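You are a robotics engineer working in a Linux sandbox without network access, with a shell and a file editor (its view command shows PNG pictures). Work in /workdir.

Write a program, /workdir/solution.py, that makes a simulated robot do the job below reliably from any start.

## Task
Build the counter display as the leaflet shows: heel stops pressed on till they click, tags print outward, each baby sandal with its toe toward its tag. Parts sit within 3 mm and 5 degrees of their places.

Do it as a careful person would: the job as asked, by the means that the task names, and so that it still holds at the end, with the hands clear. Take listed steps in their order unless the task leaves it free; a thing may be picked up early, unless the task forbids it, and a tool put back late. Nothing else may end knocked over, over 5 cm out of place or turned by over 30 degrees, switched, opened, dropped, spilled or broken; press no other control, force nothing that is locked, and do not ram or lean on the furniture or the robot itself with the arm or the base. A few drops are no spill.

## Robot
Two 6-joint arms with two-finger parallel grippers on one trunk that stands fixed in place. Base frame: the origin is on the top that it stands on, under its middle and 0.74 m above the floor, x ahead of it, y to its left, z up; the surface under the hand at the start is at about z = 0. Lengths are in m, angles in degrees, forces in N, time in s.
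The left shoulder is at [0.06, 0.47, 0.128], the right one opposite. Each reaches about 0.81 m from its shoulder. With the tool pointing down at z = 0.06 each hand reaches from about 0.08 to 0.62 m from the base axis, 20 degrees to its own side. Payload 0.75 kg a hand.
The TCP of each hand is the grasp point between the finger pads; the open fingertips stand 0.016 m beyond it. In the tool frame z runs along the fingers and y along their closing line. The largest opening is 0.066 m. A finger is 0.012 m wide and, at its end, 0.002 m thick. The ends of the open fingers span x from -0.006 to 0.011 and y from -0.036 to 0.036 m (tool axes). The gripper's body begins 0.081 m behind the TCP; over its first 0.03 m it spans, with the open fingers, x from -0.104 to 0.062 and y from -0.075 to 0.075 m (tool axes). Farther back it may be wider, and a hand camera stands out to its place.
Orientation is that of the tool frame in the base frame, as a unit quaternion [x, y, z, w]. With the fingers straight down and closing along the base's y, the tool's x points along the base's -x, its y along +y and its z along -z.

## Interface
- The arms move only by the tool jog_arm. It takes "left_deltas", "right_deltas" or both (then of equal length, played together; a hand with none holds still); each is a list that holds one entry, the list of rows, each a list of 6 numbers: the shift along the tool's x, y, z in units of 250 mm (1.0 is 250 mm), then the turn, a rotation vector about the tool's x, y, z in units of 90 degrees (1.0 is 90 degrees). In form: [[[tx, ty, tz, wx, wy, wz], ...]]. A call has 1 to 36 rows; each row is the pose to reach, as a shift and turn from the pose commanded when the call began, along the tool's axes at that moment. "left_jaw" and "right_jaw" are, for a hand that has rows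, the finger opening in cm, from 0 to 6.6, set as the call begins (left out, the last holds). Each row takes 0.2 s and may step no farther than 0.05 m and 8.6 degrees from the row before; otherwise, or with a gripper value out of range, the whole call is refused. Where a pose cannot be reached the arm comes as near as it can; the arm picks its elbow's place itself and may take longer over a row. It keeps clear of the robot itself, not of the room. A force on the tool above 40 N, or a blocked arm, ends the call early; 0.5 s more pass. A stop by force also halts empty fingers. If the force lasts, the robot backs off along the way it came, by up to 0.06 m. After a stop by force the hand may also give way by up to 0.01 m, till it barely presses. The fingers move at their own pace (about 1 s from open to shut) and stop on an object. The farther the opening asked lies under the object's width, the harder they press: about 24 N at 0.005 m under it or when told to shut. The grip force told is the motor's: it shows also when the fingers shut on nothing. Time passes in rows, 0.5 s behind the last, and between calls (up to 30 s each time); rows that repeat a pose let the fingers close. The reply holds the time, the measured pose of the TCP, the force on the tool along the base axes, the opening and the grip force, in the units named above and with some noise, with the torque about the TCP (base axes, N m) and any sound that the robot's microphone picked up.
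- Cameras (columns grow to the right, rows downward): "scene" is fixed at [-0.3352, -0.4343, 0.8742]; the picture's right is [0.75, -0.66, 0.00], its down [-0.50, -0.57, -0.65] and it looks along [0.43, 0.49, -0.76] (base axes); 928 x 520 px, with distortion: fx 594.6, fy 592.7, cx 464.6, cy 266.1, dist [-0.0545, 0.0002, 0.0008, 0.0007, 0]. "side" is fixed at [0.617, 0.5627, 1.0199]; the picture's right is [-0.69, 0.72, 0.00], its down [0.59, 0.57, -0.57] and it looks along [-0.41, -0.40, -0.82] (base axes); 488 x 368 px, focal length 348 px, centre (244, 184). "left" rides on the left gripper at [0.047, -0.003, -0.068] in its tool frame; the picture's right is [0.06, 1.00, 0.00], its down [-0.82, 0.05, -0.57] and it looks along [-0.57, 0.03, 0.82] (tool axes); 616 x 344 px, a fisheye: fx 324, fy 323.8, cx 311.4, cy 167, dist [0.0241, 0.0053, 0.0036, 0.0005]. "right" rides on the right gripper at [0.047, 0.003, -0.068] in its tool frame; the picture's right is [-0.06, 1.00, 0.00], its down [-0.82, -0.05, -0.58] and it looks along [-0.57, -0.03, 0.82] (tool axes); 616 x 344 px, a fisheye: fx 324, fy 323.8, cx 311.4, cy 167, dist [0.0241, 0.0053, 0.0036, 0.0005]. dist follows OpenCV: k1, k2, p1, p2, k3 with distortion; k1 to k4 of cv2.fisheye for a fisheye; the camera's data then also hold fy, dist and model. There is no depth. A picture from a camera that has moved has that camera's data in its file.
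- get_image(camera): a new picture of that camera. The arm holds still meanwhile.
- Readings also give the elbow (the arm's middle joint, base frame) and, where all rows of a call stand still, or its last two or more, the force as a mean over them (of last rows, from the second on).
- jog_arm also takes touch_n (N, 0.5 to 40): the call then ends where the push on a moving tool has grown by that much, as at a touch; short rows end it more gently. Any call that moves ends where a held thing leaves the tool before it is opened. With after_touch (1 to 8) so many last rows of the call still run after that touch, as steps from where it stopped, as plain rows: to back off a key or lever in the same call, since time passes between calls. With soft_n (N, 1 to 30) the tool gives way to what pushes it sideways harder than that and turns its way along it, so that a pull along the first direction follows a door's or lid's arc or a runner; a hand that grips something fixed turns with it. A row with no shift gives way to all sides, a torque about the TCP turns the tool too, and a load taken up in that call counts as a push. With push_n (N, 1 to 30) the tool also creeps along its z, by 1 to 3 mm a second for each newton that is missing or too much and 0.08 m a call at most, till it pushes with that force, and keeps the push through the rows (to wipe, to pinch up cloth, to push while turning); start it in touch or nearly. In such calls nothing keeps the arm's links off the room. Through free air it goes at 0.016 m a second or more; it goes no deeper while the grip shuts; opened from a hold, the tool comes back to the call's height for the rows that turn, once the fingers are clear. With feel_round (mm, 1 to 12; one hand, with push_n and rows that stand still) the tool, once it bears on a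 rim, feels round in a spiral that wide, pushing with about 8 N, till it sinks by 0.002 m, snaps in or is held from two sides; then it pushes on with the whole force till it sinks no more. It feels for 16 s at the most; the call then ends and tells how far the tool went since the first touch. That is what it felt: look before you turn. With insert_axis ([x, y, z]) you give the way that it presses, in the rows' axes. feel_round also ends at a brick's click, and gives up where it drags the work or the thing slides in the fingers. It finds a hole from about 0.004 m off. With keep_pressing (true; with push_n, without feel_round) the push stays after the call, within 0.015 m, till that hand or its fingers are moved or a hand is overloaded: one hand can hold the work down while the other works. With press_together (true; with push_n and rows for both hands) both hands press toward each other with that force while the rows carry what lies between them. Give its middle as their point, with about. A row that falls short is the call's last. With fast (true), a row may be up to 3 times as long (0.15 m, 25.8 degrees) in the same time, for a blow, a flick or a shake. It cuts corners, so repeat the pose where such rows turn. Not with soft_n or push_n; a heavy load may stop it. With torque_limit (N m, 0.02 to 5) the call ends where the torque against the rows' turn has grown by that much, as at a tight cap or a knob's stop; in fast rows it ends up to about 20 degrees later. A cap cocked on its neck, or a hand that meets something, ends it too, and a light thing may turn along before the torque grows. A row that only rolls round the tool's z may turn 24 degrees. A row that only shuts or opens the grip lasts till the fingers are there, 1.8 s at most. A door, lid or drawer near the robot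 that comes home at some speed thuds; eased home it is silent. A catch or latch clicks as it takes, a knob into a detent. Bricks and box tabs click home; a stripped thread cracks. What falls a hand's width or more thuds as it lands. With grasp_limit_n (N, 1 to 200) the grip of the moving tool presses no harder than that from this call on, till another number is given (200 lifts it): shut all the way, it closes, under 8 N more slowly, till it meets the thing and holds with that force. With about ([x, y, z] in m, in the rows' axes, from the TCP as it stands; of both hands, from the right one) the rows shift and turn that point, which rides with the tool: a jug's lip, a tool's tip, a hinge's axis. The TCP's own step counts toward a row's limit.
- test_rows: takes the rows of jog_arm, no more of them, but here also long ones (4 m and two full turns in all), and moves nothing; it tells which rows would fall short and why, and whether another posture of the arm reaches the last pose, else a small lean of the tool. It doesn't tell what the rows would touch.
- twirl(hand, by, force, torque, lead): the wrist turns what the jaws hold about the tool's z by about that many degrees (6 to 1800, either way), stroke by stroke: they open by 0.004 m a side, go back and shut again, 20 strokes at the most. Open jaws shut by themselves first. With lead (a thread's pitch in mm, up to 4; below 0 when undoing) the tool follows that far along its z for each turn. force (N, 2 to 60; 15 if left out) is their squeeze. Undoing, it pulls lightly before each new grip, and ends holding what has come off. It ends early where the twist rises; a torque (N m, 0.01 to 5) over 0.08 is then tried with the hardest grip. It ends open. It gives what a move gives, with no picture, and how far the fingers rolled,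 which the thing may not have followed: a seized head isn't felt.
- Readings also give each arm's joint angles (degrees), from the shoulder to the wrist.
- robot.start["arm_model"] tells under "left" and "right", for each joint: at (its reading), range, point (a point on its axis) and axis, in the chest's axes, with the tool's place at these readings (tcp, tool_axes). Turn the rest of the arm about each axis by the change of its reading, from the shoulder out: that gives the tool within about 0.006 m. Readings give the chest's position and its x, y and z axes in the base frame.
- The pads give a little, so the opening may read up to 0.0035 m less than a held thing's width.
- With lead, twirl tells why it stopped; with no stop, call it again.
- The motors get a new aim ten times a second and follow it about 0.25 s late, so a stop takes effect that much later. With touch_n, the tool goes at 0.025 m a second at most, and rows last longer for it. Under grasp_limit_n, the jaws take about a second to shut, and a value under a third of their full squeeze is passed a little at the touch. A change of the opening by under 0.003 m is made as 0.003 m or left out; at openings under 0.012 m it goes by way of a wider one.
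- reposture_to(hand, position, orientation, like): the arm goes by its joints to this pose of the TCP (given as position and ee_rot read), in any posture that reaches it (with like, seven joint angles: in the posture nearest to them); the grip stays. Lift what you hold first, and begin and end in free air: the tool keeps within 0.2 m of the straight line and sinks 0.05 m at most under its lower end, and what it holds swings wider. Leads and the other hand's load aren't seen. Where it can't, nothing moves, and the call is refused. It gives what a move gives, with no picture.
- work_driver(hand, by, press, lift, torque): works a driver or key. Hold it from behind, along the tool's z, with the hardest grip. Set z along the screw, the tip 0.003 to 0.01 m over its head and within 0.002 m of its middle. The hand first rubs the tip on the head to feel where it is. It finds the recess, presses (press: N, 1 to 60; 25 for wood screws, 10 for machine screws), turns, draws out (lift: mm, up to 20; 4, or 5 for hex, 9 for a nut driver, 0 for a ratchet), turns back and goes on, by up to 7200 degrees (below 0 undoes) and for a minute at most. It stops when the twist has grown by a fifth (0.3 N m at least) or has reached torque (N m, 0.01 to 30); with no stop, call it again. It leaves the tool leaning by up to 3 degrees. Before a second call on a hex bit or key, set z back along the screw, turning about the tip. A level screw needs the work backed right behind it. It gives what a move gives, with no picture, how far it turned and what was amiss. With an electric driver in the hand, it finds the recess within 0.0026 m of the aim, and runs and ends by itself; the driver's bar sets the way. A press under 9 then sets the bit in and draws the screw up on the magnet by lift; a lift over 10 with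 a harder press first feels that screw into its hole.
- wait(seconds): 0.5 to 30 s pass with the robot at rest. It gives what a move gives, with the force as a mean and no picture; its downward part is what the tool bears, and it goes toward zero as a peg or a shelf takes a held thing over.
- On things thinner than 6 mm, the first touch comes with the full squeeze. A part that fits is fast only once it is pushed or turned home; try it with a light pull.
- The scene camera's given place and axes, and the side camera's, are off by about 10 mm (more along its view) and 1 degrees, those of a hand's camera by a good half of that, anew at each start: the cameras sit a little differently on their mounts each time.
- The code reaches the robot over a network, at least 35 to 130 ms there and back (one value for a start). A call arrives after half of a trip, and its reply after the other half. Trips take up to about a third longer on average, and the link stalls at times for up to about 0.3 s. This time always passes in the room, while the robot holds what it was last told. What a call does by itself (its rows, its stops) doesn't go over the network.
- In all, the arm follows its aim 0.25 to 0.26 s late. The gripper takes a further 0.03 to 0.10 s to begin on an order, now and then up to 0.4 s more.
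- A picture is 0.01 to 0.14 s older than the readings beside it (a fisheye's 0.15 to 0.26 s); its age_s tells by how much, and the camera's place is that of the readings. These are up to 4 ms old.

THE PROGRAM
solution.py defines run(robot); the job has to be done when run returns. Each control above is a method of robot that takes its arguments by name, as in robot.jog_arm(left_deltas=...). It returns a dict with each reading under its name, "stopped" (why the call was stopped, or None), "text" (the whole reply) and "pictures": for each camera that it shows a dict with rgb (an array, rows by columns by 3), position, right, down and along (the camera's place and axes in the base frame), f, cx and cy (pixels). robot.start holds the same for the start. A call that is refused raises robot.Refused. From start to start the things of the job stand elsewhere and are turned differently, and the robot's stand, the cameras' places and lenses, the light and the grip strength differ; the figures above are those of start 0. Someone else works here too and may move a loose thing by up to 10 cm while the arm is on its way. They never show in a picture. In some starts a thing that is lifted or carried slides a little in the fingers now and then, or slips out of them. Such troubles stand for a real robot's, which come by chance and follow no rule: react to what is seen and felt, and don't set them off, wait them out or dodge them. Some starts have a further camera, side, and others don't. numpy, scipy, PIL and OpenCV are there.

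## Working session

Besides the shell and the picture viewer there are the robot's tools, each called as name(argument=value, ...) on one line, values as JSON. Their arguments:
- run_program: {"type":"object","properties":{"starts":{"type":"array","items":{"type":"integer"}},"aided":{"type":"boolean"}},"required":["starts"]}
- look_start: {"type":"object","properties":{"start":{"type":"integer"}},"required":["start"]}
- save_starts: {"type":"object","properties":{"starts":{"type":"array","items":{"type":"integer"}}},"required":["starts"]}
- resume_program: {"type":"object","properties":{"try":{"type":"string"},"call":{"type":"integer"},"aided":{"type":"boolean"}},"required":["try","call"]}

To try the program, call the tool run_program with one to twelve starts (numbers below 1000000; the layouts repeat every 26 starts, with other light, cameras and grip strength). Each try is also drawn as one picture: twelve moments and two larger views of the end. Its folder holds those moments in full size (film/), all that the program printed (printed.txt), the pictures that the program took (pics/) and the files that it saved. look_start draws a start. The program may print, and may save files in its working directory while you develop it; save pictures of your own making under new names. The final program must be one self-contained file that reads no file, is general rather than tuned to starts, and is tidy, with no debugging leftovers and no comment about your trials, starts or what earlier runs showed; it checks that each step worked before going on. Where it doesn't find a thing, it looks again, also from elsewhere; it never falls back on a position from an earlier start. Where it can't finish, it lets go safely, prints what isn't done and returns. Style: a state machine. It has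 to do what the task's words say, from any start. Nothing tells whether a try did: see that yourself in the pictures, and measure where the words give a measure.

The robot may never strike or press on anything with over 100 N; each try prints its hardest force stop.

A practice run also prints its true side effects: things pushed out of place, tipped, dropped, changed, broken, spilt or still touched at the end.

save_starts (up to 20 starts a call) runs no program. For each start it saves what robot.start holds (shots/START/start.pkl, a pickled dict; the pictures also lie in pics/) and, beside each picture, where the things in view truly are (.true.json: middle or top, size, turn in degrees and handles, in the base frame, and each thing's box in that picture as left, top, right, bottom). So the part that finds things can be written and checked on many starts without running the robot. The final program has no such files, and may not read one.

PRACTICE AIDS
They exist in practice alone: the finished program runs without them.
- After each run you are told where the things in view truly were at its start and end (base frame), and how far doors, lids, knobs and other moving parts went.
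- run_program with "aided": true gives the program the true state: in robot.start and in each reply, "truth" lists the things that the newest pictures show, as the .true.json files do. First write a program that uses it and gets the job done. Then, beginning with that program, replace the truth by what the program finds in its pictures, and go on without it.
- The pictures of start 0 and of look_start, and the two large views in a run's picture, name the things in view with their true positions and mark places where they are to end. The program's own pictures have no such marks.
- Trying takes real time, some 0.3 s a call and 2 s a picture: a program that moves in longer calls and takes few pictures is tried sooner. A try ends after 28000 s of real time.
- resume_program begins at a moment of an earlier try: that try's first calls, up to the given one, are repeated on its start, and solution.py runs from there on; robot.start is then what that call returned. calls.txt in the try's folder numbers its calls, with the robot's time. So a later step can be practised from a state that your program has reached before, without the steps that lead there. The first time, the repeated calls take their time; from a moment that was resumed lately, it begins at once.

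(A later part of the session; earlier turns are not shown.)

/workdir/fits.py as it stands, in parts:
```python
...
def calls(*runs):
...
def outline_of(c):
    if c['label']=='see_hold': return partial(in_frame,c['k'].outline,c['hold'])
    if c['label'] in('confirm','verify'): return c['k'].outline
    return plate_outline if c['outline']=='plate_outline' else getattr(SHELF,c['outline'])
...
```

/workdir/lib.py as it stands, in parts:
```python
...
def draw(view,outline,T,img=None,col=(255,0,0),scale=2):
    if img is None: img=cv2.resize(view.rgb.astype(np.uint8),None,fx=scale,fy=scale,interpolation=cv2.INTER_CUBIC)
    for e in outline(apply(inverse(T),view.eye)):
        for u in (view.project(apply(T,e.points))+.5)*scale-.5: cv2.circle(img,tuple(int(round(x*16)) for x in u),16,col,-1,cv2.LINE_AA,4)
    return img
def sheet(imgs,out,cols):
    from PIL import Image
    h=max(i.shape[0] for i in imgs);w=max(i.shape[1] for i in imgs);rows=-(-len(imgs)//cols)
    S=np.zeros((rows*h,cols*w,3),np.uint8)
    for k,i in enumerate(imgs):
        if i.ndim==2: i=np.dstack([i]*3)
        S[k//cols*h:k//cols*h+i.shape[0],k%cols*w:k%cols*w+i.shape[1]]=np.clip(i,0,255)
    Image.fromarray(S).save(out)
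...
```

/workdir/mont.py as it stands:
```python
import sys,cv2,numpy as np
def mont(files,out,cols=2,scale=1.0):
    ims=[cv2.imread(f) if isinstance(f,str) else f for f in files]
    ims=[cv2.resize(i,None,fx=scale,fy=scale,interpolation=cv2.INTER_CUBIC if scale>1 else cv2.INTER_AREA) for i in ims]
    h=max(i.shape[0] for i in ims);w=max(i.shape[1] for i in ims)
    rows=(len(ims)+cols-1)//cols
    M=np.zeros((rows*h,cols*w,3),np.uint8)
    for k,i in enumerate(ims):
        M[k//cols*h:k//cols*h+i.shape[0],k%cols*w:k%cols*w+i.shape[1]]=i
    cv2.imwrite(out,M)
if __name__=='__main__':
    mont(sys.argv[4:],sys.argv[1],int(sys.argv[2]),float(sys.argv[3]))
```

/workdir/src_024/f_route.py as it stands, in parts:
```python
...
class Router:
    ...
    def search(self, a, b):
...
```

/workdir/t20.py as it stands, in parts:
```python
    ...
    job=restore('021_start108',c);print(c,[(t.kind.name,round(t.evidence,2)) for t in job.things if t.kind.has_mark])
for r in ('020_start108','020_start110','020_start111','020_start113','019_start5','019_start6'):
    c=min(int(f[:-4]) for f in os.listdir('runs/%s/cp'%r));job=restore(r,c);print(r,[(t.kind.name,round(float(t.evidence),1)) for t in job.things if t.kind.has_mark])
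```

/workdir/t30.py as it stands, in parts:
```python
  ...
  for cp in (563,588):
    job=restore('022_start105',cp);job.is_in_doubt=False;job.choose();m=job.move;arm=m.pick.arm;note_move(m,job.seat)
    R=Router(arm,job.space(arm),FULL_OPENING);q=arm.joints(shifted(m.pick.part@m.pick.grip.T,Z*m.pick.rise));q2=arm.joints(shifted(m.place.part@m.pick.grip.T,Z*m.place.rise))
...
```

run_program(starts=[131,138,134,136])

```text
start 131: the program ran to its end; ended at 1264 s after 774 calls; force stops 0; side effects: none; picture: runs/024_start131/film.png
truly, at the start (base frame, m): short post middle [0.424, 0.391, 0.024], turned -152.0 degrees; short post middle [0.418, 0.091, 0.024], turned 90.0 degrees; display shelf middle [0.22, 0.602, 0.009], turned 62.0 degrees; article tag middle [0.377, -0.237, 0.017], turned 12.0 degrees; baby sandal middle [0.341, -0.131, 0.028], turned -82.0 degrees; medium post middle [0.437, 0.225, 0.042], turned -145.0 degrees; medium post middle [0.336, 0.354, 0.042], turned 61.0 degrees; display shelf middle [0.184, 0.341, 0.009], turned -84.0 degrees; article tag middle [0.397, -0.046, 0.017], turned 110.0 degrees; baby sandal middle [0.068, -0.209, 0.024], turned 152.0 degrees; tall post middle [0.349, 0.417, 0.059], turned -55.0 degrees; tall post middle [0.515, 0.46, 0.059], turned -69.0 degrees; display shelf middle [0.406, 0.59, 0.009], turned -21.0 degrees; article tag middle [0.179, -0.306, 0.017], turned 30.0 degrees; baby sandal middle [0.164, -0.052, 0.027], turned -82.0 degrees; heel stop middle [0.449, -0.325, 0.011], turned -79.0 degrees
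truly, at the end (base frame, m): short post middle [0.225, 0.235, 0.048], turned -134.0 degrees; short post middle [0.325, 0.235, 0.048], turned 94.0 degrees; display shelf middle [0.275, 0.149, 0.108], turned -90.0 degrees; article tag middle [0.159, 0.235, 0.033], turned -90.0 degrees; baby sandal middle [0.267, 0.236, 0.101], turned -90.0 degrees; medium post middle [0.325, 0.15, 0.066], turned -125.0 degrees; medium post middle [0.225, 0.15, 0.066], turned 55.0 degrees; display shelf middle [0.275, 0.064, 0.143], turned -89.0 degrees; article tag middle [0.158, 0.149, 0.033], turned -90.0 degrees; baby sandal middle [0.268, 0.15, 0.132], turned -90.0 degrees; tall post middle [0.225, 0.064, 0.083], turned -102.0 degrees; tall post middle [0.326, 0.065, 0.083], turned -126.0 degrees; display shelf middle [0.276, 0.235, 0.073], turned -91.0 degrees; article tag middle [0.158, 0.065, 0.033], turned -90.0 degrees; baby sandal middle [0.267, 0.066, 0.17], turned -90.0 degrees; heel stop middle [0.35, 0.149, 0.119], turned 40.0 degrees
The medium post in the middle column sits badly and is placed again.
Trouble: the right arm finds no way to its parking place.
The display is built.

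start 138: the program ran to its end; ended at 1478 s after 897 calls; force stops 0; side effects: none; picture: runs/024_start138/film.png
truly, at the start (base frame, m): short post middle [0.42, -0.114, 0.024], turned -178.0 degrees; short post middle [0.584, -0.271, 0.024], turned 13.0 degrees; display shelf middle [0.261, 0.274, 0.009], turned -84.0 degrees; article tag middle [0.336, -0.308, 0.017], turned -148.0 degrees; baby sandal middle [0.248, -0.23, 0.028], turned -97.0 degrees; medium post middle [0.294, 0.357, 0.042], turned -142.0 degrees; medium post middle [0.41, 0.461, 0.042], turned 58.0 degrees; display shelf middle [0.191, 0.416, 0.009], turned 178.0 degrees; article tag middle [0.511, -0.351, 0.017], turned -10.0 degrees; baby sandal middle [0.212, -0.408, 0.024], turned 177.0 degrees; tall post middle [0.421, 0.265, 0.059], turned -69.0 degrees; tall post middle [0.536, 0.298, 0.059], turned -63.0 degrees; display shelf middle [0.627, 0.385, 0.009], turned -7.0 degrees; article tag middle [0.475, 0.028, 0.017], turned 145.0 degrees; baby sandal middle [0.265, -0.136, 0.027], turned -84.0 degrees; heel stop middle [0.509, -0.299, 0.011], turned -73.0 degrees
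truly, at the end (base frame, m): short post middle [0.375, 0.134, 0.048], turned 99.0 degrees; short post middle [0.275, 0.135, 0.048], turned 63.0 degrees; display shelf middle [0.325, 0.134, 0.073], turned -90.0 degrees; article tag middle [0.209, 0.134, 0.033], turned -90.0 degrees; baby sandal middle [0.317, 0.134, 0.101], turned -90.0 degrees; medium post middle [0.375, 0.05, 0.066], turned -159.0 degrees; medium post middle [0.275, 0.05, 0.066], turned 5.0 degrees; display shelf middle [0.325, -0.035, 0.143], turned -90.0 degrees; article tag middle [0.208, 0.051, 0.033], turned -90.0 degrees; baby sandal middle [0.318, 0.05, 0.132], turned -89.0 degrees; tall post middle [0.375, -0.035, 0.083], turned -101.0 degrees; tall post middle [0.275, -0.035, 0.083], turned -102.0 degrees; display shelf middle [0.326, 0.05, 0.108], turned -89.0 degrees; article tag middle [0.209, -0.036, 0.033], turned -90.0 degrees; baby sandal middle [0.316, -0.034, 0.17], turned -91.0 degrees; heel stop middle [0.4, 0.134, 0.084], turned 62.0 degrees
Trouble: the heel stop is not where it was.
Trouble: the heel stop is not where it was.
Trouble: the red tag in the left column does not go in.
The display is built.

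start 134: the program ran to its end; ended at 42 s after 35 calls; force stops 0; side effects: none; picture: runs/024_start134/film.png
truly, at the start (base frame, m): short post middle [0.524, 0.302, 0.024], turned -10.0 degrees; short post middle [0.489, 0.214, 0.024], turned 162.0 degrees; display shelf middle [0.258, 0.204, 0.009], turned -91.0 degrees; article tag middle [0.605, -0.277, 0.017], turned -97.0 degrees; baby sandal middle [0.45, -0.411, 0.028], turned -108.0 degrees; medium post middle [0.451, 0.146, 0.042], turned -99.0 degrees; medium post middle [0.233, 0.419, 0.042], turned 34.0 degrees; display shelf middle [0.271, 0.283, 0.009], turned -89.0 degrees; article tag middle [0.481, -0.136, 0.017], turned 3.0 degrees; baby sandal middle [0.408, -0.253, 0.024], turned -12.0 degrees; tall post middle [0.353, 0.346, 0.059], turned -73.0 degrees; tall post middle [0.406, 0.281, 0.059], turned -109.0 degrees; display shelf middle [0.4, 0.423, 0.009], turned -93.0 degrees; article tag middle [0.657, -0.251, 0.017], turned 14.0 degrees; baby sandal middle [0.244, -0.229, 0.027], turned -74.0 degrees; heel stop middle [0.485, -0.272, 0.011], turned -58.0 degrees
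truly, at the end (base frame, m): short post middle [0.524, 0.302, 0.024], turned -10.0 degrees; short post middle [0.489, 0.214, 0.024], turned 162.0 degrees; display shelf middle [0.258, 0.204, 0.009], turned -91.0 degrees; article tag middle [0.605, -0.277, 0.017], turned -97.0 degrees; baby sandal middle [0.45, -0.411, 0.028], turned -108.0 degrees; medium post middle [0.451, 0.146, 0.042], turned -99.0 degrees; medium post middle [0.233, 0.419, 0.042], turned 34.0 degrees; display shelf middle [0.271, 0.283, 0.009], turned -89.0 degrees; article tag middle [0.481, -0.136, 0.017], turned 3.0 degrees; baby sandal middle [0.408, -0.253, 0.024], turned -12.0 degrees; tall post middle [0.353, 0.346, 0.059], turned -73.0 degrees; tall post middle [0.406, 0.281, 0.059], turned -109.0 degrees; display shelf middle [0.4, 0.423, 0.009], turned -93.0 degrees; article tag middle [0.657, -0.251, 0.017], turned 14.0 degrees; baby sandal middle [0.244, -0.229, 0.027], turned -74.0 degrees; heel stop middle [0.485, -0.272, 0.011], turned -58.0 degrees
Trouble: the right arm finds no way to its parking place.
Trouble: the right arm finds no way to its parking place.
Trouble: the right arm finds no way to its parking place.
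Trouble: the right arm finds no way to its parking place.
Trouble: the right arm finds no way to its parking place.
Trouble: the right arm finds no way to its parking place.
Trouble: the right arm finds no way to its parking place.
Trouble: the right arm finds no way to its parking place.
Trouble: the right arm finds no way to its parking place.
Trouble: the right arm finds no way to its parking place.
Trouble: the right arm finds no way to its parking place.
Trouble: the right arm finds no way to its parking place.
Trouble: the right arm finds no way to its parking place.
Trouble: the right arm finds no way to its parking place.
Trouble: the right arm finds no way to its parking place.
Trouble: the right arm finds no way to its parking place.
Trouble: the right arm finds no way to its parking place.
Trouble: the right arm finds no way to its parking place.
Trouble: the right arm finds no way to its parking place.
Trouble: the right arm finds no way to its parking place.
Not done: short post in the left column; short post in the left column; medium post in the middle column; medium post in the middle column; tall post in the right column; tall post in the right column; shelf in the left column; shelf in the middle column; shelf in the right column; heel stop in the left column; heel stop in the middle column; heel stop in the right column; red tag in the left column; blue tag in the middle column; green tag in the right column; red sandal in the left column; blue sandal in the middle column; green sandal in the right column.

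start 136: the program ran to its end; ended at 1278 s after 798 calls; force stops 0; side effects: none; picture: runs/024_start136/film.png
truly, at the start (base frame, m): short post middle [0.483, 0.251, 0.024], turned 124.0 degrees; short post middle [0.365, -0.125, 0.024], turned 99.0 degrees; display shelf middle [0.318, 0.285, 0.009], turned -95.0 degrees; article tag middle [0.522, -0.236, 0.017], turned -69.0 degrees; baby sandal middle [0.212, -0.204, 0.028], turned -70.0 degrees; medium post middle [0.45, 0.356, 0.042], turned -40.0 degrees; medium post middle [0.574, 0.47, 0.042], turned -129.0 degrees; display shelf middle [0.262, 0.39, 0.009], turned -80.0 degrees; article tag middle [0.399, -0.333, 0.017], turned -26.0 degrees; baby sandal middle [0.145, -0.354, 0.024], turned 79.0 degrees; tall post middle [0.398, 0.407, 0.059], turned -100.0 degrees; tall post middle [0.574, 0.368, 0.059], turned -90.0 degrees; display shelf middle [0.34, 0.586, 0.009], turned 40.0 degrees; article tag middle [0.411, -0.259, 0.017], turned -7.0 degrees; baby sandal middle [0.197, -0.103, 0.027], turned -95.0 degrees; heel stop middle [0.533, -0.141, 0.011], turned -62.0 degrees
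truly, at the end (base frame, m): short post middle [0.375, 0.184, 0.048], turned 167.0 degrees; short post middle [0.275, 0.184, 0.048], turned 102.0 degrees; display shelf middle [0.325, 0.185, 0.073], turned -90.0 degrees; article tag middle [0.522, -0.236, 0.017], turned -69.0 degrees; baby sandal middle [0.212, -0.204, 0.028], turned -70.0 degrees; medium post middle [0.275, 0.1, 0.066], turned -30.0 degrees; medium post middle [0.375, 0.1, 0.066], turned -168.0 degrees; display shelf middle [0.325, 0.1, 0.108], turned -90.0 degrees; article tag middle [0.399, -0.333, 0.017], turned -26.0 degrees; baby sandal middle [0.145, -0.354, 0.024], turned 79.0 degrees; tall post middle [0.375, 0.015, 0.083], turned -142.0 degrees; tall post middle [0.275, 0.015, 0.083], turned -158.0 degrees; display shelf middle [0.326, 0.015, 0.143], turned -90.0 degrees; article tag middle [0.411, -0.259, 0.017], turned -7.0 degrees; baby sandal middle [0.197, -0.103, 0.027], turned -95.0 degrees; heel stop middle [0.4, 0.1, 0.119], turned -34.0 degrees
Trouble: the heel stop in the right column is not there.
Trouble: the heel stop is not where it was.
Trouble: the heel stop is not where it was.
Trouble: no stop can be found and gripped.
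Trouble: no stop can be found and gripped.
Trouble: no stop can be found and gripped.
Trouble: no stop can be found and gripped.
Trouble: no stop can be found and gripped.
Trouble: no stop can be found and gripped.
Trouble: no stop can be found and gripped.
Trouble: no stop can be found and gripped.
Trouble: no stop can be found and gripped.
Trouble: no stop can be found and gripped.
Trouble: no stop can be found and gripped.
Trouble: no stop can be found and gripped.
Trouble: no stop can be found and gripped.
Not done: heel stop in the right column; red tag in the left column; blue tag in the middle column; green tag in the right column; red sandal in the left column; blue sandal in the middle column; green sandal in the right column.
```

```bash
cd /workdir; cat runs/024_start134/notes.txt | head -12 | cut -c1-200; grep -v "miss \|down\|still" runs/024_start136/notes.txt | awk '$1>=480' | head -90 | cut -c1-170
```

```text
0 t0 TROUBLE the right arm finds no way to its parking place
3 t4 TROUBLE the right arm finds no way to its parking place
5 t6 TROUBLE the right arm finds no way to its parking place
7 t8 TROUBLE the right arm finds no way to its parking place
9 t10 TROUBLE the right arm finds no way to its parking place
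11 t13 TROUBLE the right arm finds no way to its parking place
13 t15 TROUBLE the right arm finds no way to its parking place
15 t17 TROUBLE the right arm finds no way to its parking place
17 t19 TROUBLE the right arm finds no way to its parking place
19 t22 TROUBLE the right arm finds no way to its parking place
21 t24 TROUBLE the right arm finds no way to its parking place
23 t26 TROUBLE the right arm finds no way to its parking place
491 t772   plate v96 95/95 [-0.1  0.5  0.2 -0.   0.1  0.1]
491 t772 gone heel stop (398.1 9.9 141.8 | 0.0 -0.0 -0.4)
491 t772 at seat heel stop in the right column None
491 t772 found [('heel stop', '(468.7 -123.3 -0.0 | -0.0 0.0 -0.0)')]
491 t772 MOVE heel stop (468.7 -123.3 -0.0 | -0.0 0.0 -0.0) -> heel stop in the right column right tilt 20 20 open 34 cost 0.0 0.4
495 t783   confirm v98 0/30 [0. 0. 0. 0. 0. 0.]
495 t783 TROUBLE the heel stop is not where it was
507 t801   plate v100 72/72 [ 0.3 -0.7 -0.   0.   0.  -0. ]
507 t801 found []
507 t801 found []
507 t801 found []
507 t801 found []
507 t801 found [('heel stop', '(385.3 -29.2 151.8 | -175.6 90.0 -85.1)')]
507 t801 MOVE heel stop (385.3 -29.2 151.8 | -175.6 90.0 -85.1) -> heel stop in the right column left tilt 50 40 open 34 cost 1.7 0.1
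511 t820   confirm v102 7/30 [-0.6  4.7 -1.   0.  -0.  -1.5]
511 t820 TROUBLE the heel stop is not where it was
527 t848   plate v104 112/112 [ 0.4 -0.9  0.6 -0.   0.1 -0.1]
527 t848 at seat heel stop in the right column None
527 t848 found [('heel stop', '(735.2 -113.5 0.0 | 0.0 0.0 0.0)')]
527 t848 TROUBLE no stop can be found and gripped
549 t885   plate v110 97/97 [ 0.1  0.6  0.3 -0.   0.1  0.1]
549 t885 TROUBLE no stop can be found and gripped
573 t922   plate v116 97/97 [ 0.2  0.3  0.1 -0.   0.   0. ]
573 t922 TROUBLE no stop can be found and gripped
595 t957   plate v122 97/97 [ 0.1  0.2  0.3 -0.   0.1 -0. ]
595 t957 TROUBLE no stop can be found and gripped
617 t992   plate v128 97/97 [-0.1  0.4  0.2 -0.   0.1  0.1]
617 t992 TROUBLE no stop can be found and gripped
639 t1026   plate v134 97/97 [-0.3  0.3  0.3 -0.   0.   0. ]
639 t1026 TROUBLE no stop can be found and gripped
661 t1061   plate v140 97/97 [-0.1  0.3  0.1 -0.   0.1  0. ]
661 t1061 TROUBLE no stop can be found and gripped
683 t1095   plate v146 97/97 [-0.1  0.4  0.  -0.   0.1  0. ]
683 t1095 TROUBLE no stop can be found and gripped
705 t1130   plate v152 97/97 [ 0.3  0.4  0.4 -0.   0.   0.1]
705 t1130 TROUBLE no stop can be found and gripped
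728 t1166   plate v158 97/97 [-0.   0.  -0.  -0.1  0.   0. ]
728 t1166 TROUBLE no stop can be found and gripped
750 t1201   plate v164 97/97 [ 0.1  0.2  0.4 -0.   0.  -0. ]
750 t1201 TROUBLE no stop can be found and gripped
772 t1236   plate v170 97/97 [-0.   0.1  0.2 -0.1  0.1  0. ]
772 t1236 TROUBLE no stop can be found and gripped
794 t1271   plate v176 97/97 [-0.3  0.6  0.1 -0.   0.1  0. ]
794 t1271 TROUBLE no stop can be found and gripped
798 t1278 END cpu 192
```

```bash
cd /workdir; cat cp.py t27.py t6.py; head -30 lib.py
```

```text
"""exec this; job=restore(run,call) gives the Job of a checkpoint, offline, with the present src"""
exec(open('/workdir/lib.py').read())
exec(compile(open('/workdir/src/z_job.py').read(),'z_job.py','exec'))
_r=open('/workdir/dev/recorder.py').read()
exec(_r[_r.index('def note_move'):_r.index('def checkpoint')]);REC=None
def note_fit(label,view,outline,fit,T0,local=False): print(label,'%.0f/%.0f'%(fit.matched,fit.expected),difference(fit.T,T0)/np.repeat([MM,DEG],3))
def restore(run,call): return Un(open('/workdir/runs/%s/cp/%d.pkl'%(run,call),'rb')).load()
def recorded_views(run,job,idx):
    log,extra,path=load(run);out=[]
    for k in idx:
        i,n,q,_=extra['views'][k];arm=[a for a in job.arms if a.name==n][0];j=max(j for j in range(i) if log[j][0]!='get_image');arm.opening=log[j][2][n+'_gripper_width']
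        v=View(picture(log,path,i,n),arm,q);v.robot_shape=[Solid(*x) for x in extra['shapes'][k]];v.index=k;out.append(v)
    return out
"""t27.py RUN CP call... : model gaps along the commanded rows"""
exec(open('cp.py').read())
run,cp=sys.argv[1],int(sys.argv[2]);job=restore(run,cp);log,extra,_=load(run)
for call in map(int,sys.argv[3:]):
    name,k,r=log[call];n=[a for a in('left','right') if a+'_deltas' in k][0];arm=[a for a in job.arms if a.name==n][0]
    prev=[l[2] for l in log[:call] if l[0]!='get_image'][-1];arm.take(prev);q0=arm.q;arm.take(r);q1=arm.q
    rows=np.array(k[n+'_deltas'][0]);Ts=[pose(x[:3]*.25,rot(x[3:]*np.pi/2)) for x in rows]
    print(call,n,'from',q0/DEG,'to',q1/DEG,r['stopped'],[l for l in r['text'].splitlines() if 'reach' in l or 'heard' in l or 'row' in l])
    base=arm.chain.tool(q1)@inverse(Ts[-1]) if 'reach' not in r['text'] else arm.chain.tool(q0)
    for T in Ts:
        q=arm.chain.solve(base@T);up,fo,to=arm.frames(q);R=Router(arm,job.space(arm),arm.opening)
        parts=dict(tips=apply(to,R.tips),palm=apply(to,PALM_SKIN),fore=apply(fo,FORE_SKIN),up=apply(up,UPPER_SKIN))
        print('  ',q/DEG,to[:3,3]/MM,' '.join('%s %.0f'%(a,R.space.gap(p,.09)/MM) for a,p in parts.items()),'own %.0f'%(R.own.gap(apply(inverse(up)@to,PALM_SKIN),.2)/MM))
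"""t6.py run idx... [c=cols] [s=scale]"""
exec(open('lib.py').read())
opt=dict(a.split('=') for a in sys.argv[2:] if '=' in a);run=glob.glob('runs/'+sys.argv[1])[0]
log,extra,run=load(run)
def img(k,scale=float(opt.get('s',2))):
    i,n,q,_=extra['views'][k];rgb=picture(log,run,i,n)['rgb'];im=cv2.resize(rgb,None,fx=scale,fy=scale,interpolation=cv2.INTER_CUBIC)
    im=(255*(im/255)**.75).astype(np.uint8)
    for lab,i,uv in extra['fits']:
        if i==k and 'raw' not in opt:
            for u in (uv+.5)*scale-.5: cv2.circle(im,tuple(int(round(x*16)) for x in u),16,{'hold':(0,255,0),'seat':(255,0,0),'confirm':(0,255,255)}.get(lab.split()[0],(255,255,0)),-1,cv2.LINE_AA,4)
    cv2.putText(im,str(k),(5,20),0,.7,(255,255,255),2)
    if 'crop' in opt: a=[int(int(x)*scale) for x in opt['crop'].split(',')];im=im[a[1]:a[3],a[0]:a[2]]
    return im
sheet([img(int(k)) for k in sys.argv[2:] if '=' not in k],'v/a.png',int(opt.get('c',2)))
import glob,pickle,json,sys,time
for _f in sorted(glob.glob('/workdir/src/[a-y]_*.py')): exec(compile(open(_f).read(),_f,'exec'))
from mont import mont
def note(*a): print(*a)
np.set_printoptions(precision=2,suppress=True,linewidth=200)
class Fake:
    def __init__(s,start): s.start=start
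def start(s): return pickle.load(open(f'/workdir/shots/{s}/start.pkl','rb'))
def draw(view,outline,T,img=None,col=(255,0,0),scale=2):
    if img is None: img=cv2.resize(view.rgb.astype(np.uint8),None,fx=scale,fy=scale,interpolation=cv2.INTER_CUBIC)
    for e in outline(apply(inverse(T),view.eye)):
        for u in (view.project(apply(T,e.points))+.5)*scale-.5: cv2.circle(img,tuple(int(round(x*16)) for x in u),16,col,-1,cv2.LINE_AA,4)
    return img
def sheet(imgs,out,cols):
    from PIL import Image
    h=max(i.shape[0] for i in imgs);w=max(i.shape[1] for i in imgs);rows=-(-len(imgs)//cols)
    S=np.zeros((rows*h,cols*w,3),np.uint8)
    for k,i in enumerate(imgs):
        if i.ndim==2: i=np.dstack([i]*3)
        S[k//cols*h:k//cols*h+i.shape[0],k%cols*w:k%cols*w+i.shape[1]]=np.clip(i,0,255)
    Image.fromarray(S).save(out)
def view_of(arm,picture):
    U,_,V=np.linalg.svd(np.c_[picture["right"],picture["down"],picture["along"]])
    return View(picture,arm,arm.chain.solve(pose(picture["position"],U@V)@inverse(arm.nominal_mount)))
def show(T): return '(%.1f %.1f %.1f | %s)'%(*(T[:3,3]*1e3),' '.join('%.2f'%a for a in Rotation.from_matrix(T[:3,:3]).as_euler('xyz',True)))
def truth(s): return json.load(open(f'/workdir/shots/{s%26}/pics/000_scene.true.json'))['things']
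from PIL import Image
import os
def load(run):
    run=run if run.startswith('runs') else 'runs/'+run
```

```bash
cd /workdir; grep -v "miss \|still" runs/024_start136/notes.txt | awk '$1>=440 && $1<=491' | cut -c1-170; python3 t6.py 024_start136 90 91 92 93 c=2 s=1.5
```

```text
440 t694   press [0.5 0.3 1.1 0.2 0.1 0. ] [-1.8, 3.9, 17.1] [-0.03, -0.55, -0.05] 0.0661
441 t696   press [ 0.6  1.1  1.   0.4  0.2 -0.1] [-1.3, 3.0, 21.1] [-0.05, -0.75, -0.08] 0.0661
442 t697   ! jog_arm None heard: snap
442 t697   press [-0.2  1.2  0.5  0.4  0.8 -0.1] [-0.9, 3.7, 25.1] [-0.08, -0.75, -0.14] 0.0661
445 t700   seat v88 50/58 [0.  0.2 0.2 0.  0.  0.1]
445 t700   verify heel stop v88 30/30 [-0.   0.   0.1 -0.2 -0.4 -0. ]
445 t700   seat v88 18/18 [ 0.1  0.   0.1 -0.   0.  -0. ]
445 t700   verify shelf v88 52/58 [-0.3  0.3  0.2  0.3 -0.1  0.1]
445 t700 MOVE heel stop (308.7 -102.7 -1.2 | -0.0 -0.0 0.0) -> heel stop in the right column right tilt 30 30 open 34 cost 0.9 0.0
449 t712   confirm v89 19/21 [ 0.4 -0.7  1.3  0.  -0.   0. ]
450 t713   down 31 [0.7 0.4 0.7] 2.7
451 t714   down 22 [ 0.5 -0.5 -0.7] 2.6
452 t716   down 6 [ 1.2 -0.4 -0.7] 2.5
453 t717   down 0 [-1.  -0.7 -1.7] 1.2
454 t718   grip 0.0191 27.9 [-1.4 -0.4 -1.7]
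457 t721   hold + 16 v90 16/17 [ 0.  -0.2  0.7  0.  -1.  -0. ]
457 t721 MOVE heel stop (307.0 -105.1 41.1 | 0.9 -1.1 149.9) -> heel stop in the right column right tilt 30 30 open 34 cost 0.9 0.0
462 t732   hold + 18 v91 18/18 [-0.  -0.   0.2  0.  -0.4 -0. ]
462 t732   seat v91 23/28 [ 0.1 -0.   0.9  0.  -0.  -0. ]
468 t739    sink 17.7 -> -0.8 [0.2, -0.5, 2.8]
470 t740   hold + 4 v92 11/16 [-3.1  0.2  0.5 -0.  -1.4 -0. ]
470 t740   set [ 0.9  2.2  4.6  0.6 -0.4  0.1] [-1.4, -0.7, 2.1] 2.4
475 t746   seat v93 10/10 [ 0.8  0.7  0.7 -0.  -0.   0. ]
475 t746   verify heel stop v93 6/23 [ 0.5  0.3  0.7 -0.  -0.1 -0. ]
475 t746 TROUBLE the heel stop in the right column is not there
491 t772   plate v96 95/95 [-0.1  0.5  0.2 -0.   0.1  0.1]
491 t772 gone heel stop (398.1 9.9 141.8 | 0.0 -0.0 -0.4)
491 t772 at seat heel stop in the right column None
491 t772 found [('heel stop', '(468.7 -123.3 -0.0 | -0.0 0.0 -0.0)')]
491 t772 MOVE heel stop (468.7 -123.3 -0.0 | -0.0 0.0 -0.0) -> heel stop in the right column right tilt 20 20 open 34 cost 0.0 0.4
```

View /workdir/v/a.png

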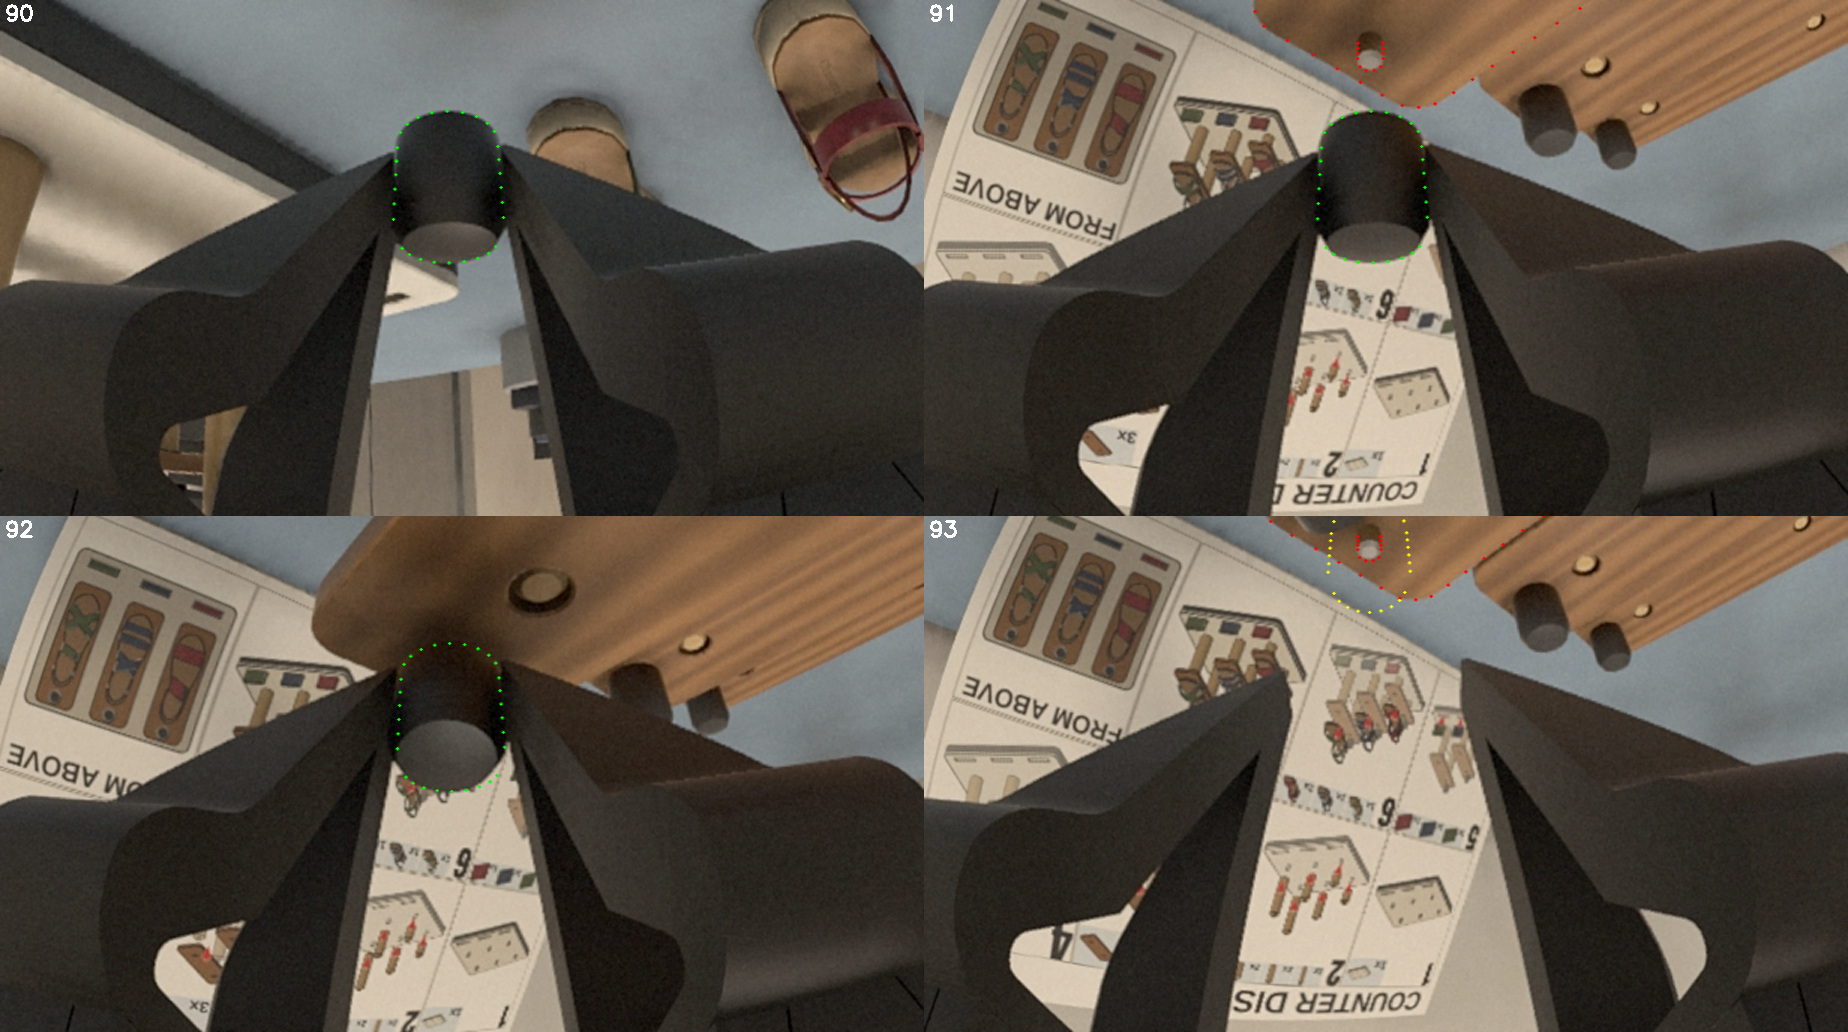

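```bash
cd /workdir; grep  "miss " runs/024_start136/notes.txt | awk '$1>=462 && $1<=470' | cut -c1-170; python3 t6.py 024_start136 94 95 96 98 99 100 102 104 105 c=3 s=1
```

```text
464 t734    miss [ 0.6 -1.5] h 13.1 [ -1.  -13.8   1.4  -0.7   0.9  -0.5]
465 t735    miss [ 1.2 -0.4] h 14.4 [ -0.6 -12.6  -2.5  -1.8   1.9   1.5]
466 t736    miss [0.6 0.4] h 13.6 [ -0.4 -12.7  -0.6   0.3  -1.1  -1.2]
467 t738    miss [0.1 0.4] h 13.2 [ -0.3 -12.5  -0.7   1.5  -0.3  -1.2]
```

View /workdir/v/a.png

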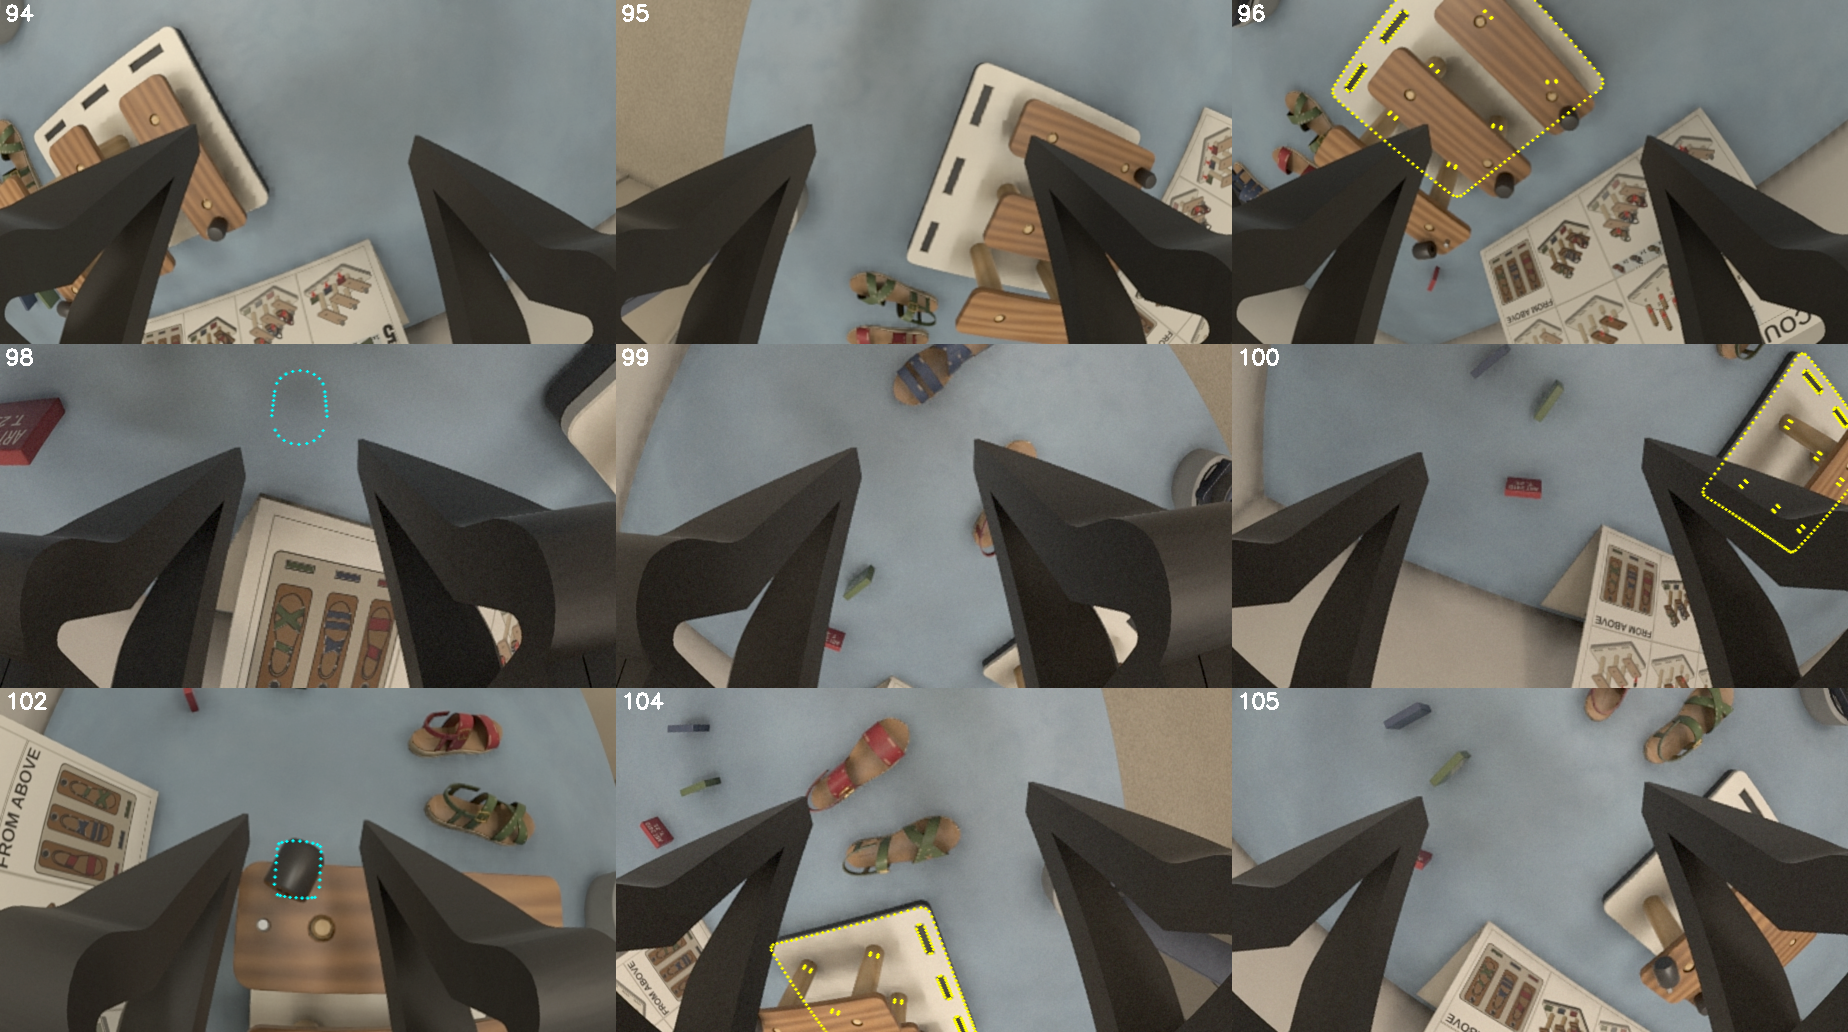

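```bash
cd /workdir; cat > t28.py <<'EOF'
import glob,re,sys
fam=sys.argv[1]
for f in sorted(glob.glob('runs/0[12][0-9]_*/notes.txt')):
    if f<'runs/019':continue
    L=[l for l in open(f).read().splitlines() if not re.search('miss |down |still',l)];cur=None
    for k,l in enumerate(L):
        if ' MOVE ' in l: cur=l if (fam in l.split('(')[0] and 'relay' not in l) else None
        if cur and '  set ' in l:
            m=re.search(r'in the (\w+) column (\w+) tilt (\d+) (\d+)',cur)
            h=L[k-1] if 'hold' in L[k-1] else ''
            s=[x for x in L[k-6:k] if '  seat ' in x]
            print(f[5:-10].replace('start',''),m.group(1)[:3],m.group(2)[0],m.group(4),re.sub(r'\s+',' ',re.search(r'\[.*?\]',l).group(0))[:22],'|',re.sub(r'\s+',' ',h[h.find('hold')+5:])[:60],'|',re.sub(r'\s+',' ',s[-1][s[-1].find('seat')+5:])[:28] if s else '')
EOF
python3 t28.py stop; cat fits.py
```

```text
019_5 lef l 0 [ 0.1 -0.3 1.5 0.6 0.5 | v79 12/14 [ 0.2 0. -0.2 -0.1 0.3 0. ] | v78 24/28 [ 1.3 -1.3 0.4 -0.
019_5 mid r 20 [ 0.1 2.1 4.4 -0.5 0.8 | v86 16/23 [ 0.8 -0.8 -0.2 0.3 -0.5 0.1] | v85 19/19 [ 0.8 -0.1 0. 0. -
019_5 rig r 10 [ 0.6 1.4 1.9 0.5 -0.2 | v93 15/16 [ 0. -0. 0.1 -0.1 -1.3 0. ] | v92 13/28 [ 0.6 0.4 0.7 0. 0
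019_6 lef l 0 [ 1.1 -0.2 0.4 0.1 -0. | v86 13/15 [-0.6 0.2 1. -0.1 -1.4 0. ] | v85 15/20 [ 0.3 -0.9 0.3 -0.
019_6 mid r 30 [-0. 1.3 0.5 2.2 -0.9  | v93 13/17 [-0.1 -0. -0. -0.1 -3.1 0. ] | v92 13/28 [-0.1 0.4 0.8 0. -
019_6 rig r 20 [ 1.3 0.8 -0.2 0.5 -0. | v101 11/17 [ 0. 0. 0.3 -0.1 -1.7 0. ] | v100 11/19 [ 1. -0.5 0.9 0. 
020_108 lef r 30 [ 0.1 -1. 1.7 -0.9 0.2 | - 14 v78 15/18 [ 0.3 -0. -0.1 -0. -1.7 0. ] | v77 33/36 [ 0.7 0.5 -0.4 -0.
020_108 mid r 20 [ 0.1 -0.5 3.8 0.1 -0. | + 10 v85 11/17 [ 0.3 0. 0.3 0. -1.2 -0. ] | v84 28/34 [ 1. 1.1 0.4 -0. -
020_108 rig r 10 [ 0.2 0.6 2.1 -0.6 0.5 | + 15 v92 15/15 [-0. -0. 0. 0.1 -0.2 -0. ] | v91 28/32 [ 2.4 1.6 0.4 -0. 
020_111 lef l 0 [-0.1 -0.3 3.2 0.8 0.9 | + 12 v81 13/14 [-0.1 0.1 0.1 -0.1 0.2 0. ] | v80 24/26 [ 1.7 -0.1 0.4 -0.
020_111 mid l 0 [-0.8 0.8 2.5 0.7 0.4  | + 13 v92 12/14 [-0. -0. -0.1 -0. -0. -0. ] | v91 30/34 [0.8 0.4 0.2 0. 0.
020_111 rig r 20 [ 0.7 0.3 0.8 -0.7 0.2 | - 14 v99 17/18 [-0.1 -0.1 0.1 0. -1.9 -0. ] | v98 28/34 [ 0. 1. 1. 0. 0. -
020_113 lef l 0 [0.5 1.3 3.5 0.5 0.1 0 | + 10 v88 12/16 [-0.2 0.1 0.3 -0.2 -0.5 0. ] | v87 24/26 [ 0.6 -0.6 0.1 0. 
020_113 mid r 20 [ 0. 0.1 1.3 -0.7 -0.1 | - 10 v100 10/15 [ 3. -0. -4. -0. 1.4 0. ] | v99 28/32 [ 0.4 -0.1 0.7 0. 
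020_113 rig r 0 [ 0.3 0.3 0.8 -0.3 0.3 | + 11 v107 12/15 [ 0.2 0. -0.3 -0. -0.3 0. ] | v106 21/24 [ 0.3 -0.4 0.3 0.
022_105 lef l 10 [-0.5 -0.5 3.2 0.2 0.4 | + 14 v73 14/16 [ 0.1 -0.1 -0.2 0.2 -0.5 -0. ] | v72 24/28 [ 0.7 -0.9 0.3 -0.
022_105 mid l 0 [-0.4 0.1 7.2 2.9 4.6  | + 4 v84 13/13 [ 0.9 0.1 -5.3 -0. 4.6 0. ] | v83 18/20 [ 0.2 -0.7 0.4 -0.
022_105 mid l 0 [ 2.7 -2. 1.8 -1.4 -2. | + 2 v86 10/13 [ 0. 0.1 3.1 0. -2.7 0. ] | v85 16/22 [ 0.3 -0. 0.3 -0. 
022_105 rig r 30 [-0. -2.5 3.2 -0.4 -0. | + 5 v93 11/18 [ 2.6 -0.2 -5.3 0.1 -0.8 -0. ] | v92 28/40 [ 0.2 0.1 0.3 0. 0
022_107 lef r 30 [ 1.9 1.3 1.8 -0.1 0.1 | - 4 v95 7/17 [ 0.3 0. -1.7 0. 4.3 -0. ] | v94 50/53 [-0.7 0.9 -0. 0. 0
022_107 mid r 20 [-0.8 -0.9 1.9 -0.8 0. | - 14 v102 15/16 [-0. 0. 0.2 -0. -2. 0. ] | v101 34/46 [ 0.9 1.2 -0.2 -0
022_107 rig r 30 [ 2.7 1.3 1. -0.5 0.6  | - 9 v109 11/18 [ 2.4 -0.2 -4.6 0.1 0.9 0. ] | v108 60/68 [ 0.7 0.5 -0. -0.
022_107 rig r 10 [ 0.4 0.1 2.7 -0.1 -0. | + 17 v114 17/18 [ 0.1 -0. -0. -0. -0.5 0. ] | v113 37/44 [ 0.7 0.1 0.8 0. 
022_123 lef l 0 [ 0.1 1.1 3. 0.4 0.2 - | + 11 v82 12/16 [ 0.1 -0.1 -0.3 -0. -0.2 -0. ] | v81 22/22 [ 0.3 0.4 0.2 -0. 
022_123 mid l 0 [-0.2 -0.2 3.8 0.3 0.3 | + 13 v93 14/15 [ 0.2 -0. -0.3 0.1 -0.2 0. ] | v92 20/22 [ 1.6 -0.3 0.2 -0.
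022_123 rig r 30 [-1.6 0.5 3.4 0.9 -0.7 | + 3 v100 13/16 [ 0.1 0.2 -2.8 -0. -1.8 -0. ] | v99 26/40 [1. 1.8 0.3 0. 0. 
024_131 lef l 10 [ 0.3 -0.7 1.7 0.2 0.4 | + 15 v77 15/16 [ 0.2 -0.2 -0.5 0. -0.8 -0. ] | v76 32/39 [ 1.5 -1.2 0.4 0. 
024_131 mid l 0 [-0.5 0.1 1.6 0.6 0.5  | + 13 v88 13/15 [ 0.2 -0.1 -0.2 0.1 -0.2 -0. ] | v87 24/30 [ 0.4 -1. 0.3 0. 0
024_131 rig r 30 [ 0.6 1.8 1.8 -0. -0.1 | + 17 v95 17/18 [ 0.2 -0. -0.3 0. -0.4 -0. ] | v94 26/42 [ 0.2 0.4 0.1 0. 0
024_136 lef l 0 [-0.3 0.5 0.7 0.2 0.2  | + 12 v78 12/14 [-0.1 0.1 0.1 -0.1 -0.5 0. ] | v77 23/28 [ 0.8 -1.3 0.3 -0.
024_136 mid r 30 [-0.3 0.3 1. -0.5 0.3  | - 16 v85 16/17 [ 0.3 0.1 -0.1 -0. -2. 0. ] | v84 22/38 [ 0.1 1.4 1.1 0. 0
024_136 rig r 30 [ 0.9 2.2 4.6 0.6 -0.4 | + 4 v92 11/16 [-3.1 0.2 0.5 -0. -1.4 -0. ] | v91 23/28 [ 0.1 -0. 0.9 0. -
024_138 lef l 0 [-0.5 -0.8 1.7 0. 0. - | + 10 v93 13/15 [ 0.1 -0. -0.2 0. -0.6 0. ] | v92 18/22 [ 0.6 -1.1 0.4 -0.
024_138 mid r 30 [-0.8 0.7 3.8 -0.3 0.1 | - 11 v100 12/18 [-0.3 -0. 0.7 0. -1.6 -0. ] | v99 30/38 [ 1.2 0.8 0. 0. 0.
024_138 rig r 20 [ 0.2 1. 4. 0.5 -0.6 0 | + 11 v111 11/18 [ 0.3 0. -0.3 -0. -1.2 0. ] | v110 20/30 [-0.1 1.6 -0.1 -0
exec(open('lib.py').read())
np.set_printoptions(precision=1,suppress=True,linewidth=200,sign=' ',floatmode='fixed')
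K={k.name:k for k in POSTS+[SHELF,STOP]+TAGS+SANDALS};U=np.repeat([MM,DEG],3)
def calls(*runs):
    out=[]
    for run in (os.path.basename(r) for p in runs for r in sorted(glob.glob('runs/'+p))):
        log,extra,path=load(run);arms={n:Arm(Fake(log[0][2]),n) for n in('left','right')}
        for n,a in arms.items(): a.calibrate(extra['faults'][n])
        views={}
        for c in extra.get('calls') or pickle.load(open(path+'/fits.pkl','rb')):
            if c['label']=='release': continue
            def get(c=c,log=log,extra=extra,path=path,arms=arms,views=views):
                if c['view'] not in views:
                    i,n,q,_=extra['views'][c['view']];arms[n].opening=c['opening'];views[c['view']]=View(picture(log,path,i,n),arms[n],q)
                return views[c['view']]
            c['v']=get;c['run']=run;c['k']=K[c['kind']];c['fit']=Fit(*c['fit']);c['space']=c['occ'] and Space([Solid(*s) for s in c['occ']]);out.append(c)
    return out
def outline_of(c):
    if c['label']=='see_hold': return partial(in_frame,c['k'].outline,c['hold'])
    if c['label'] in('confirm','verify'): return c['k'].outline
    return plate_outline if c['outline']=='plate_outline' else getattr(SHELF,c['outline'])
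def refit(c): return best_fit(c['v'](),outline_of(c),c['starts'],c['prior'],c['widest'],c['space'],c['k'].roughness if c['label'] in('see_hold','confirm','verify') else 0)
def dd(c,fit):
    T=c['starts'][0];d=difference(fit.T,T)
    return (np.r_[d[:3]@T[:3,:3],d[3:]@T[:3,:3]] if c['label']=='see_hold' else d)/U
def line_(c,fit): return '%s v%d %s %s %.0f/%.0f %s  was %.0f/%.0f %s'%(c['run'][-7:],c['view'],c['label'],c['kind'],fit.matched,fit.expected,dd(c,fit),c['fit'].matched,c['fit'].expected,dd(c,c['fit']))
```

```bash
cd /workdir; cat > t29.py <<'EOF'
exec(open('fits.py').read())
sel={'022_start105':[84,86,93],'022_start107':[95,102,109],'022_start123':[82,100],'024_start131':[77,95],'024_start136':[78,85,92],'024_start138':[100,111],'020_start113':[100],'020_start108':[78,85]}
ims=[]
for run,vs in sel.items():
    for c in calls(run):
        if c['label']=='see_hold' and c['view'] in vs and len(c['starts'])==1:
            v=c['v']();im=cv2.resize((255*(v.rgb/255)**.6).astype(np.uint8),None,fx=2,fy=2,interpolation=cv2.INTER_CUBIC)
            im=draw(v,outline_of(c),c['starts'][0],im,(0,255,0))[120:440,450:750].copy();cv2.putText(im,run[9:]+' %d'%c['view'],(5,20),0,.6,(255,255,0),2);ims.append(im)
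sheet(ims,'v/a.png',6)
EOF
python3 t29.py
```

```text
(no output)
```

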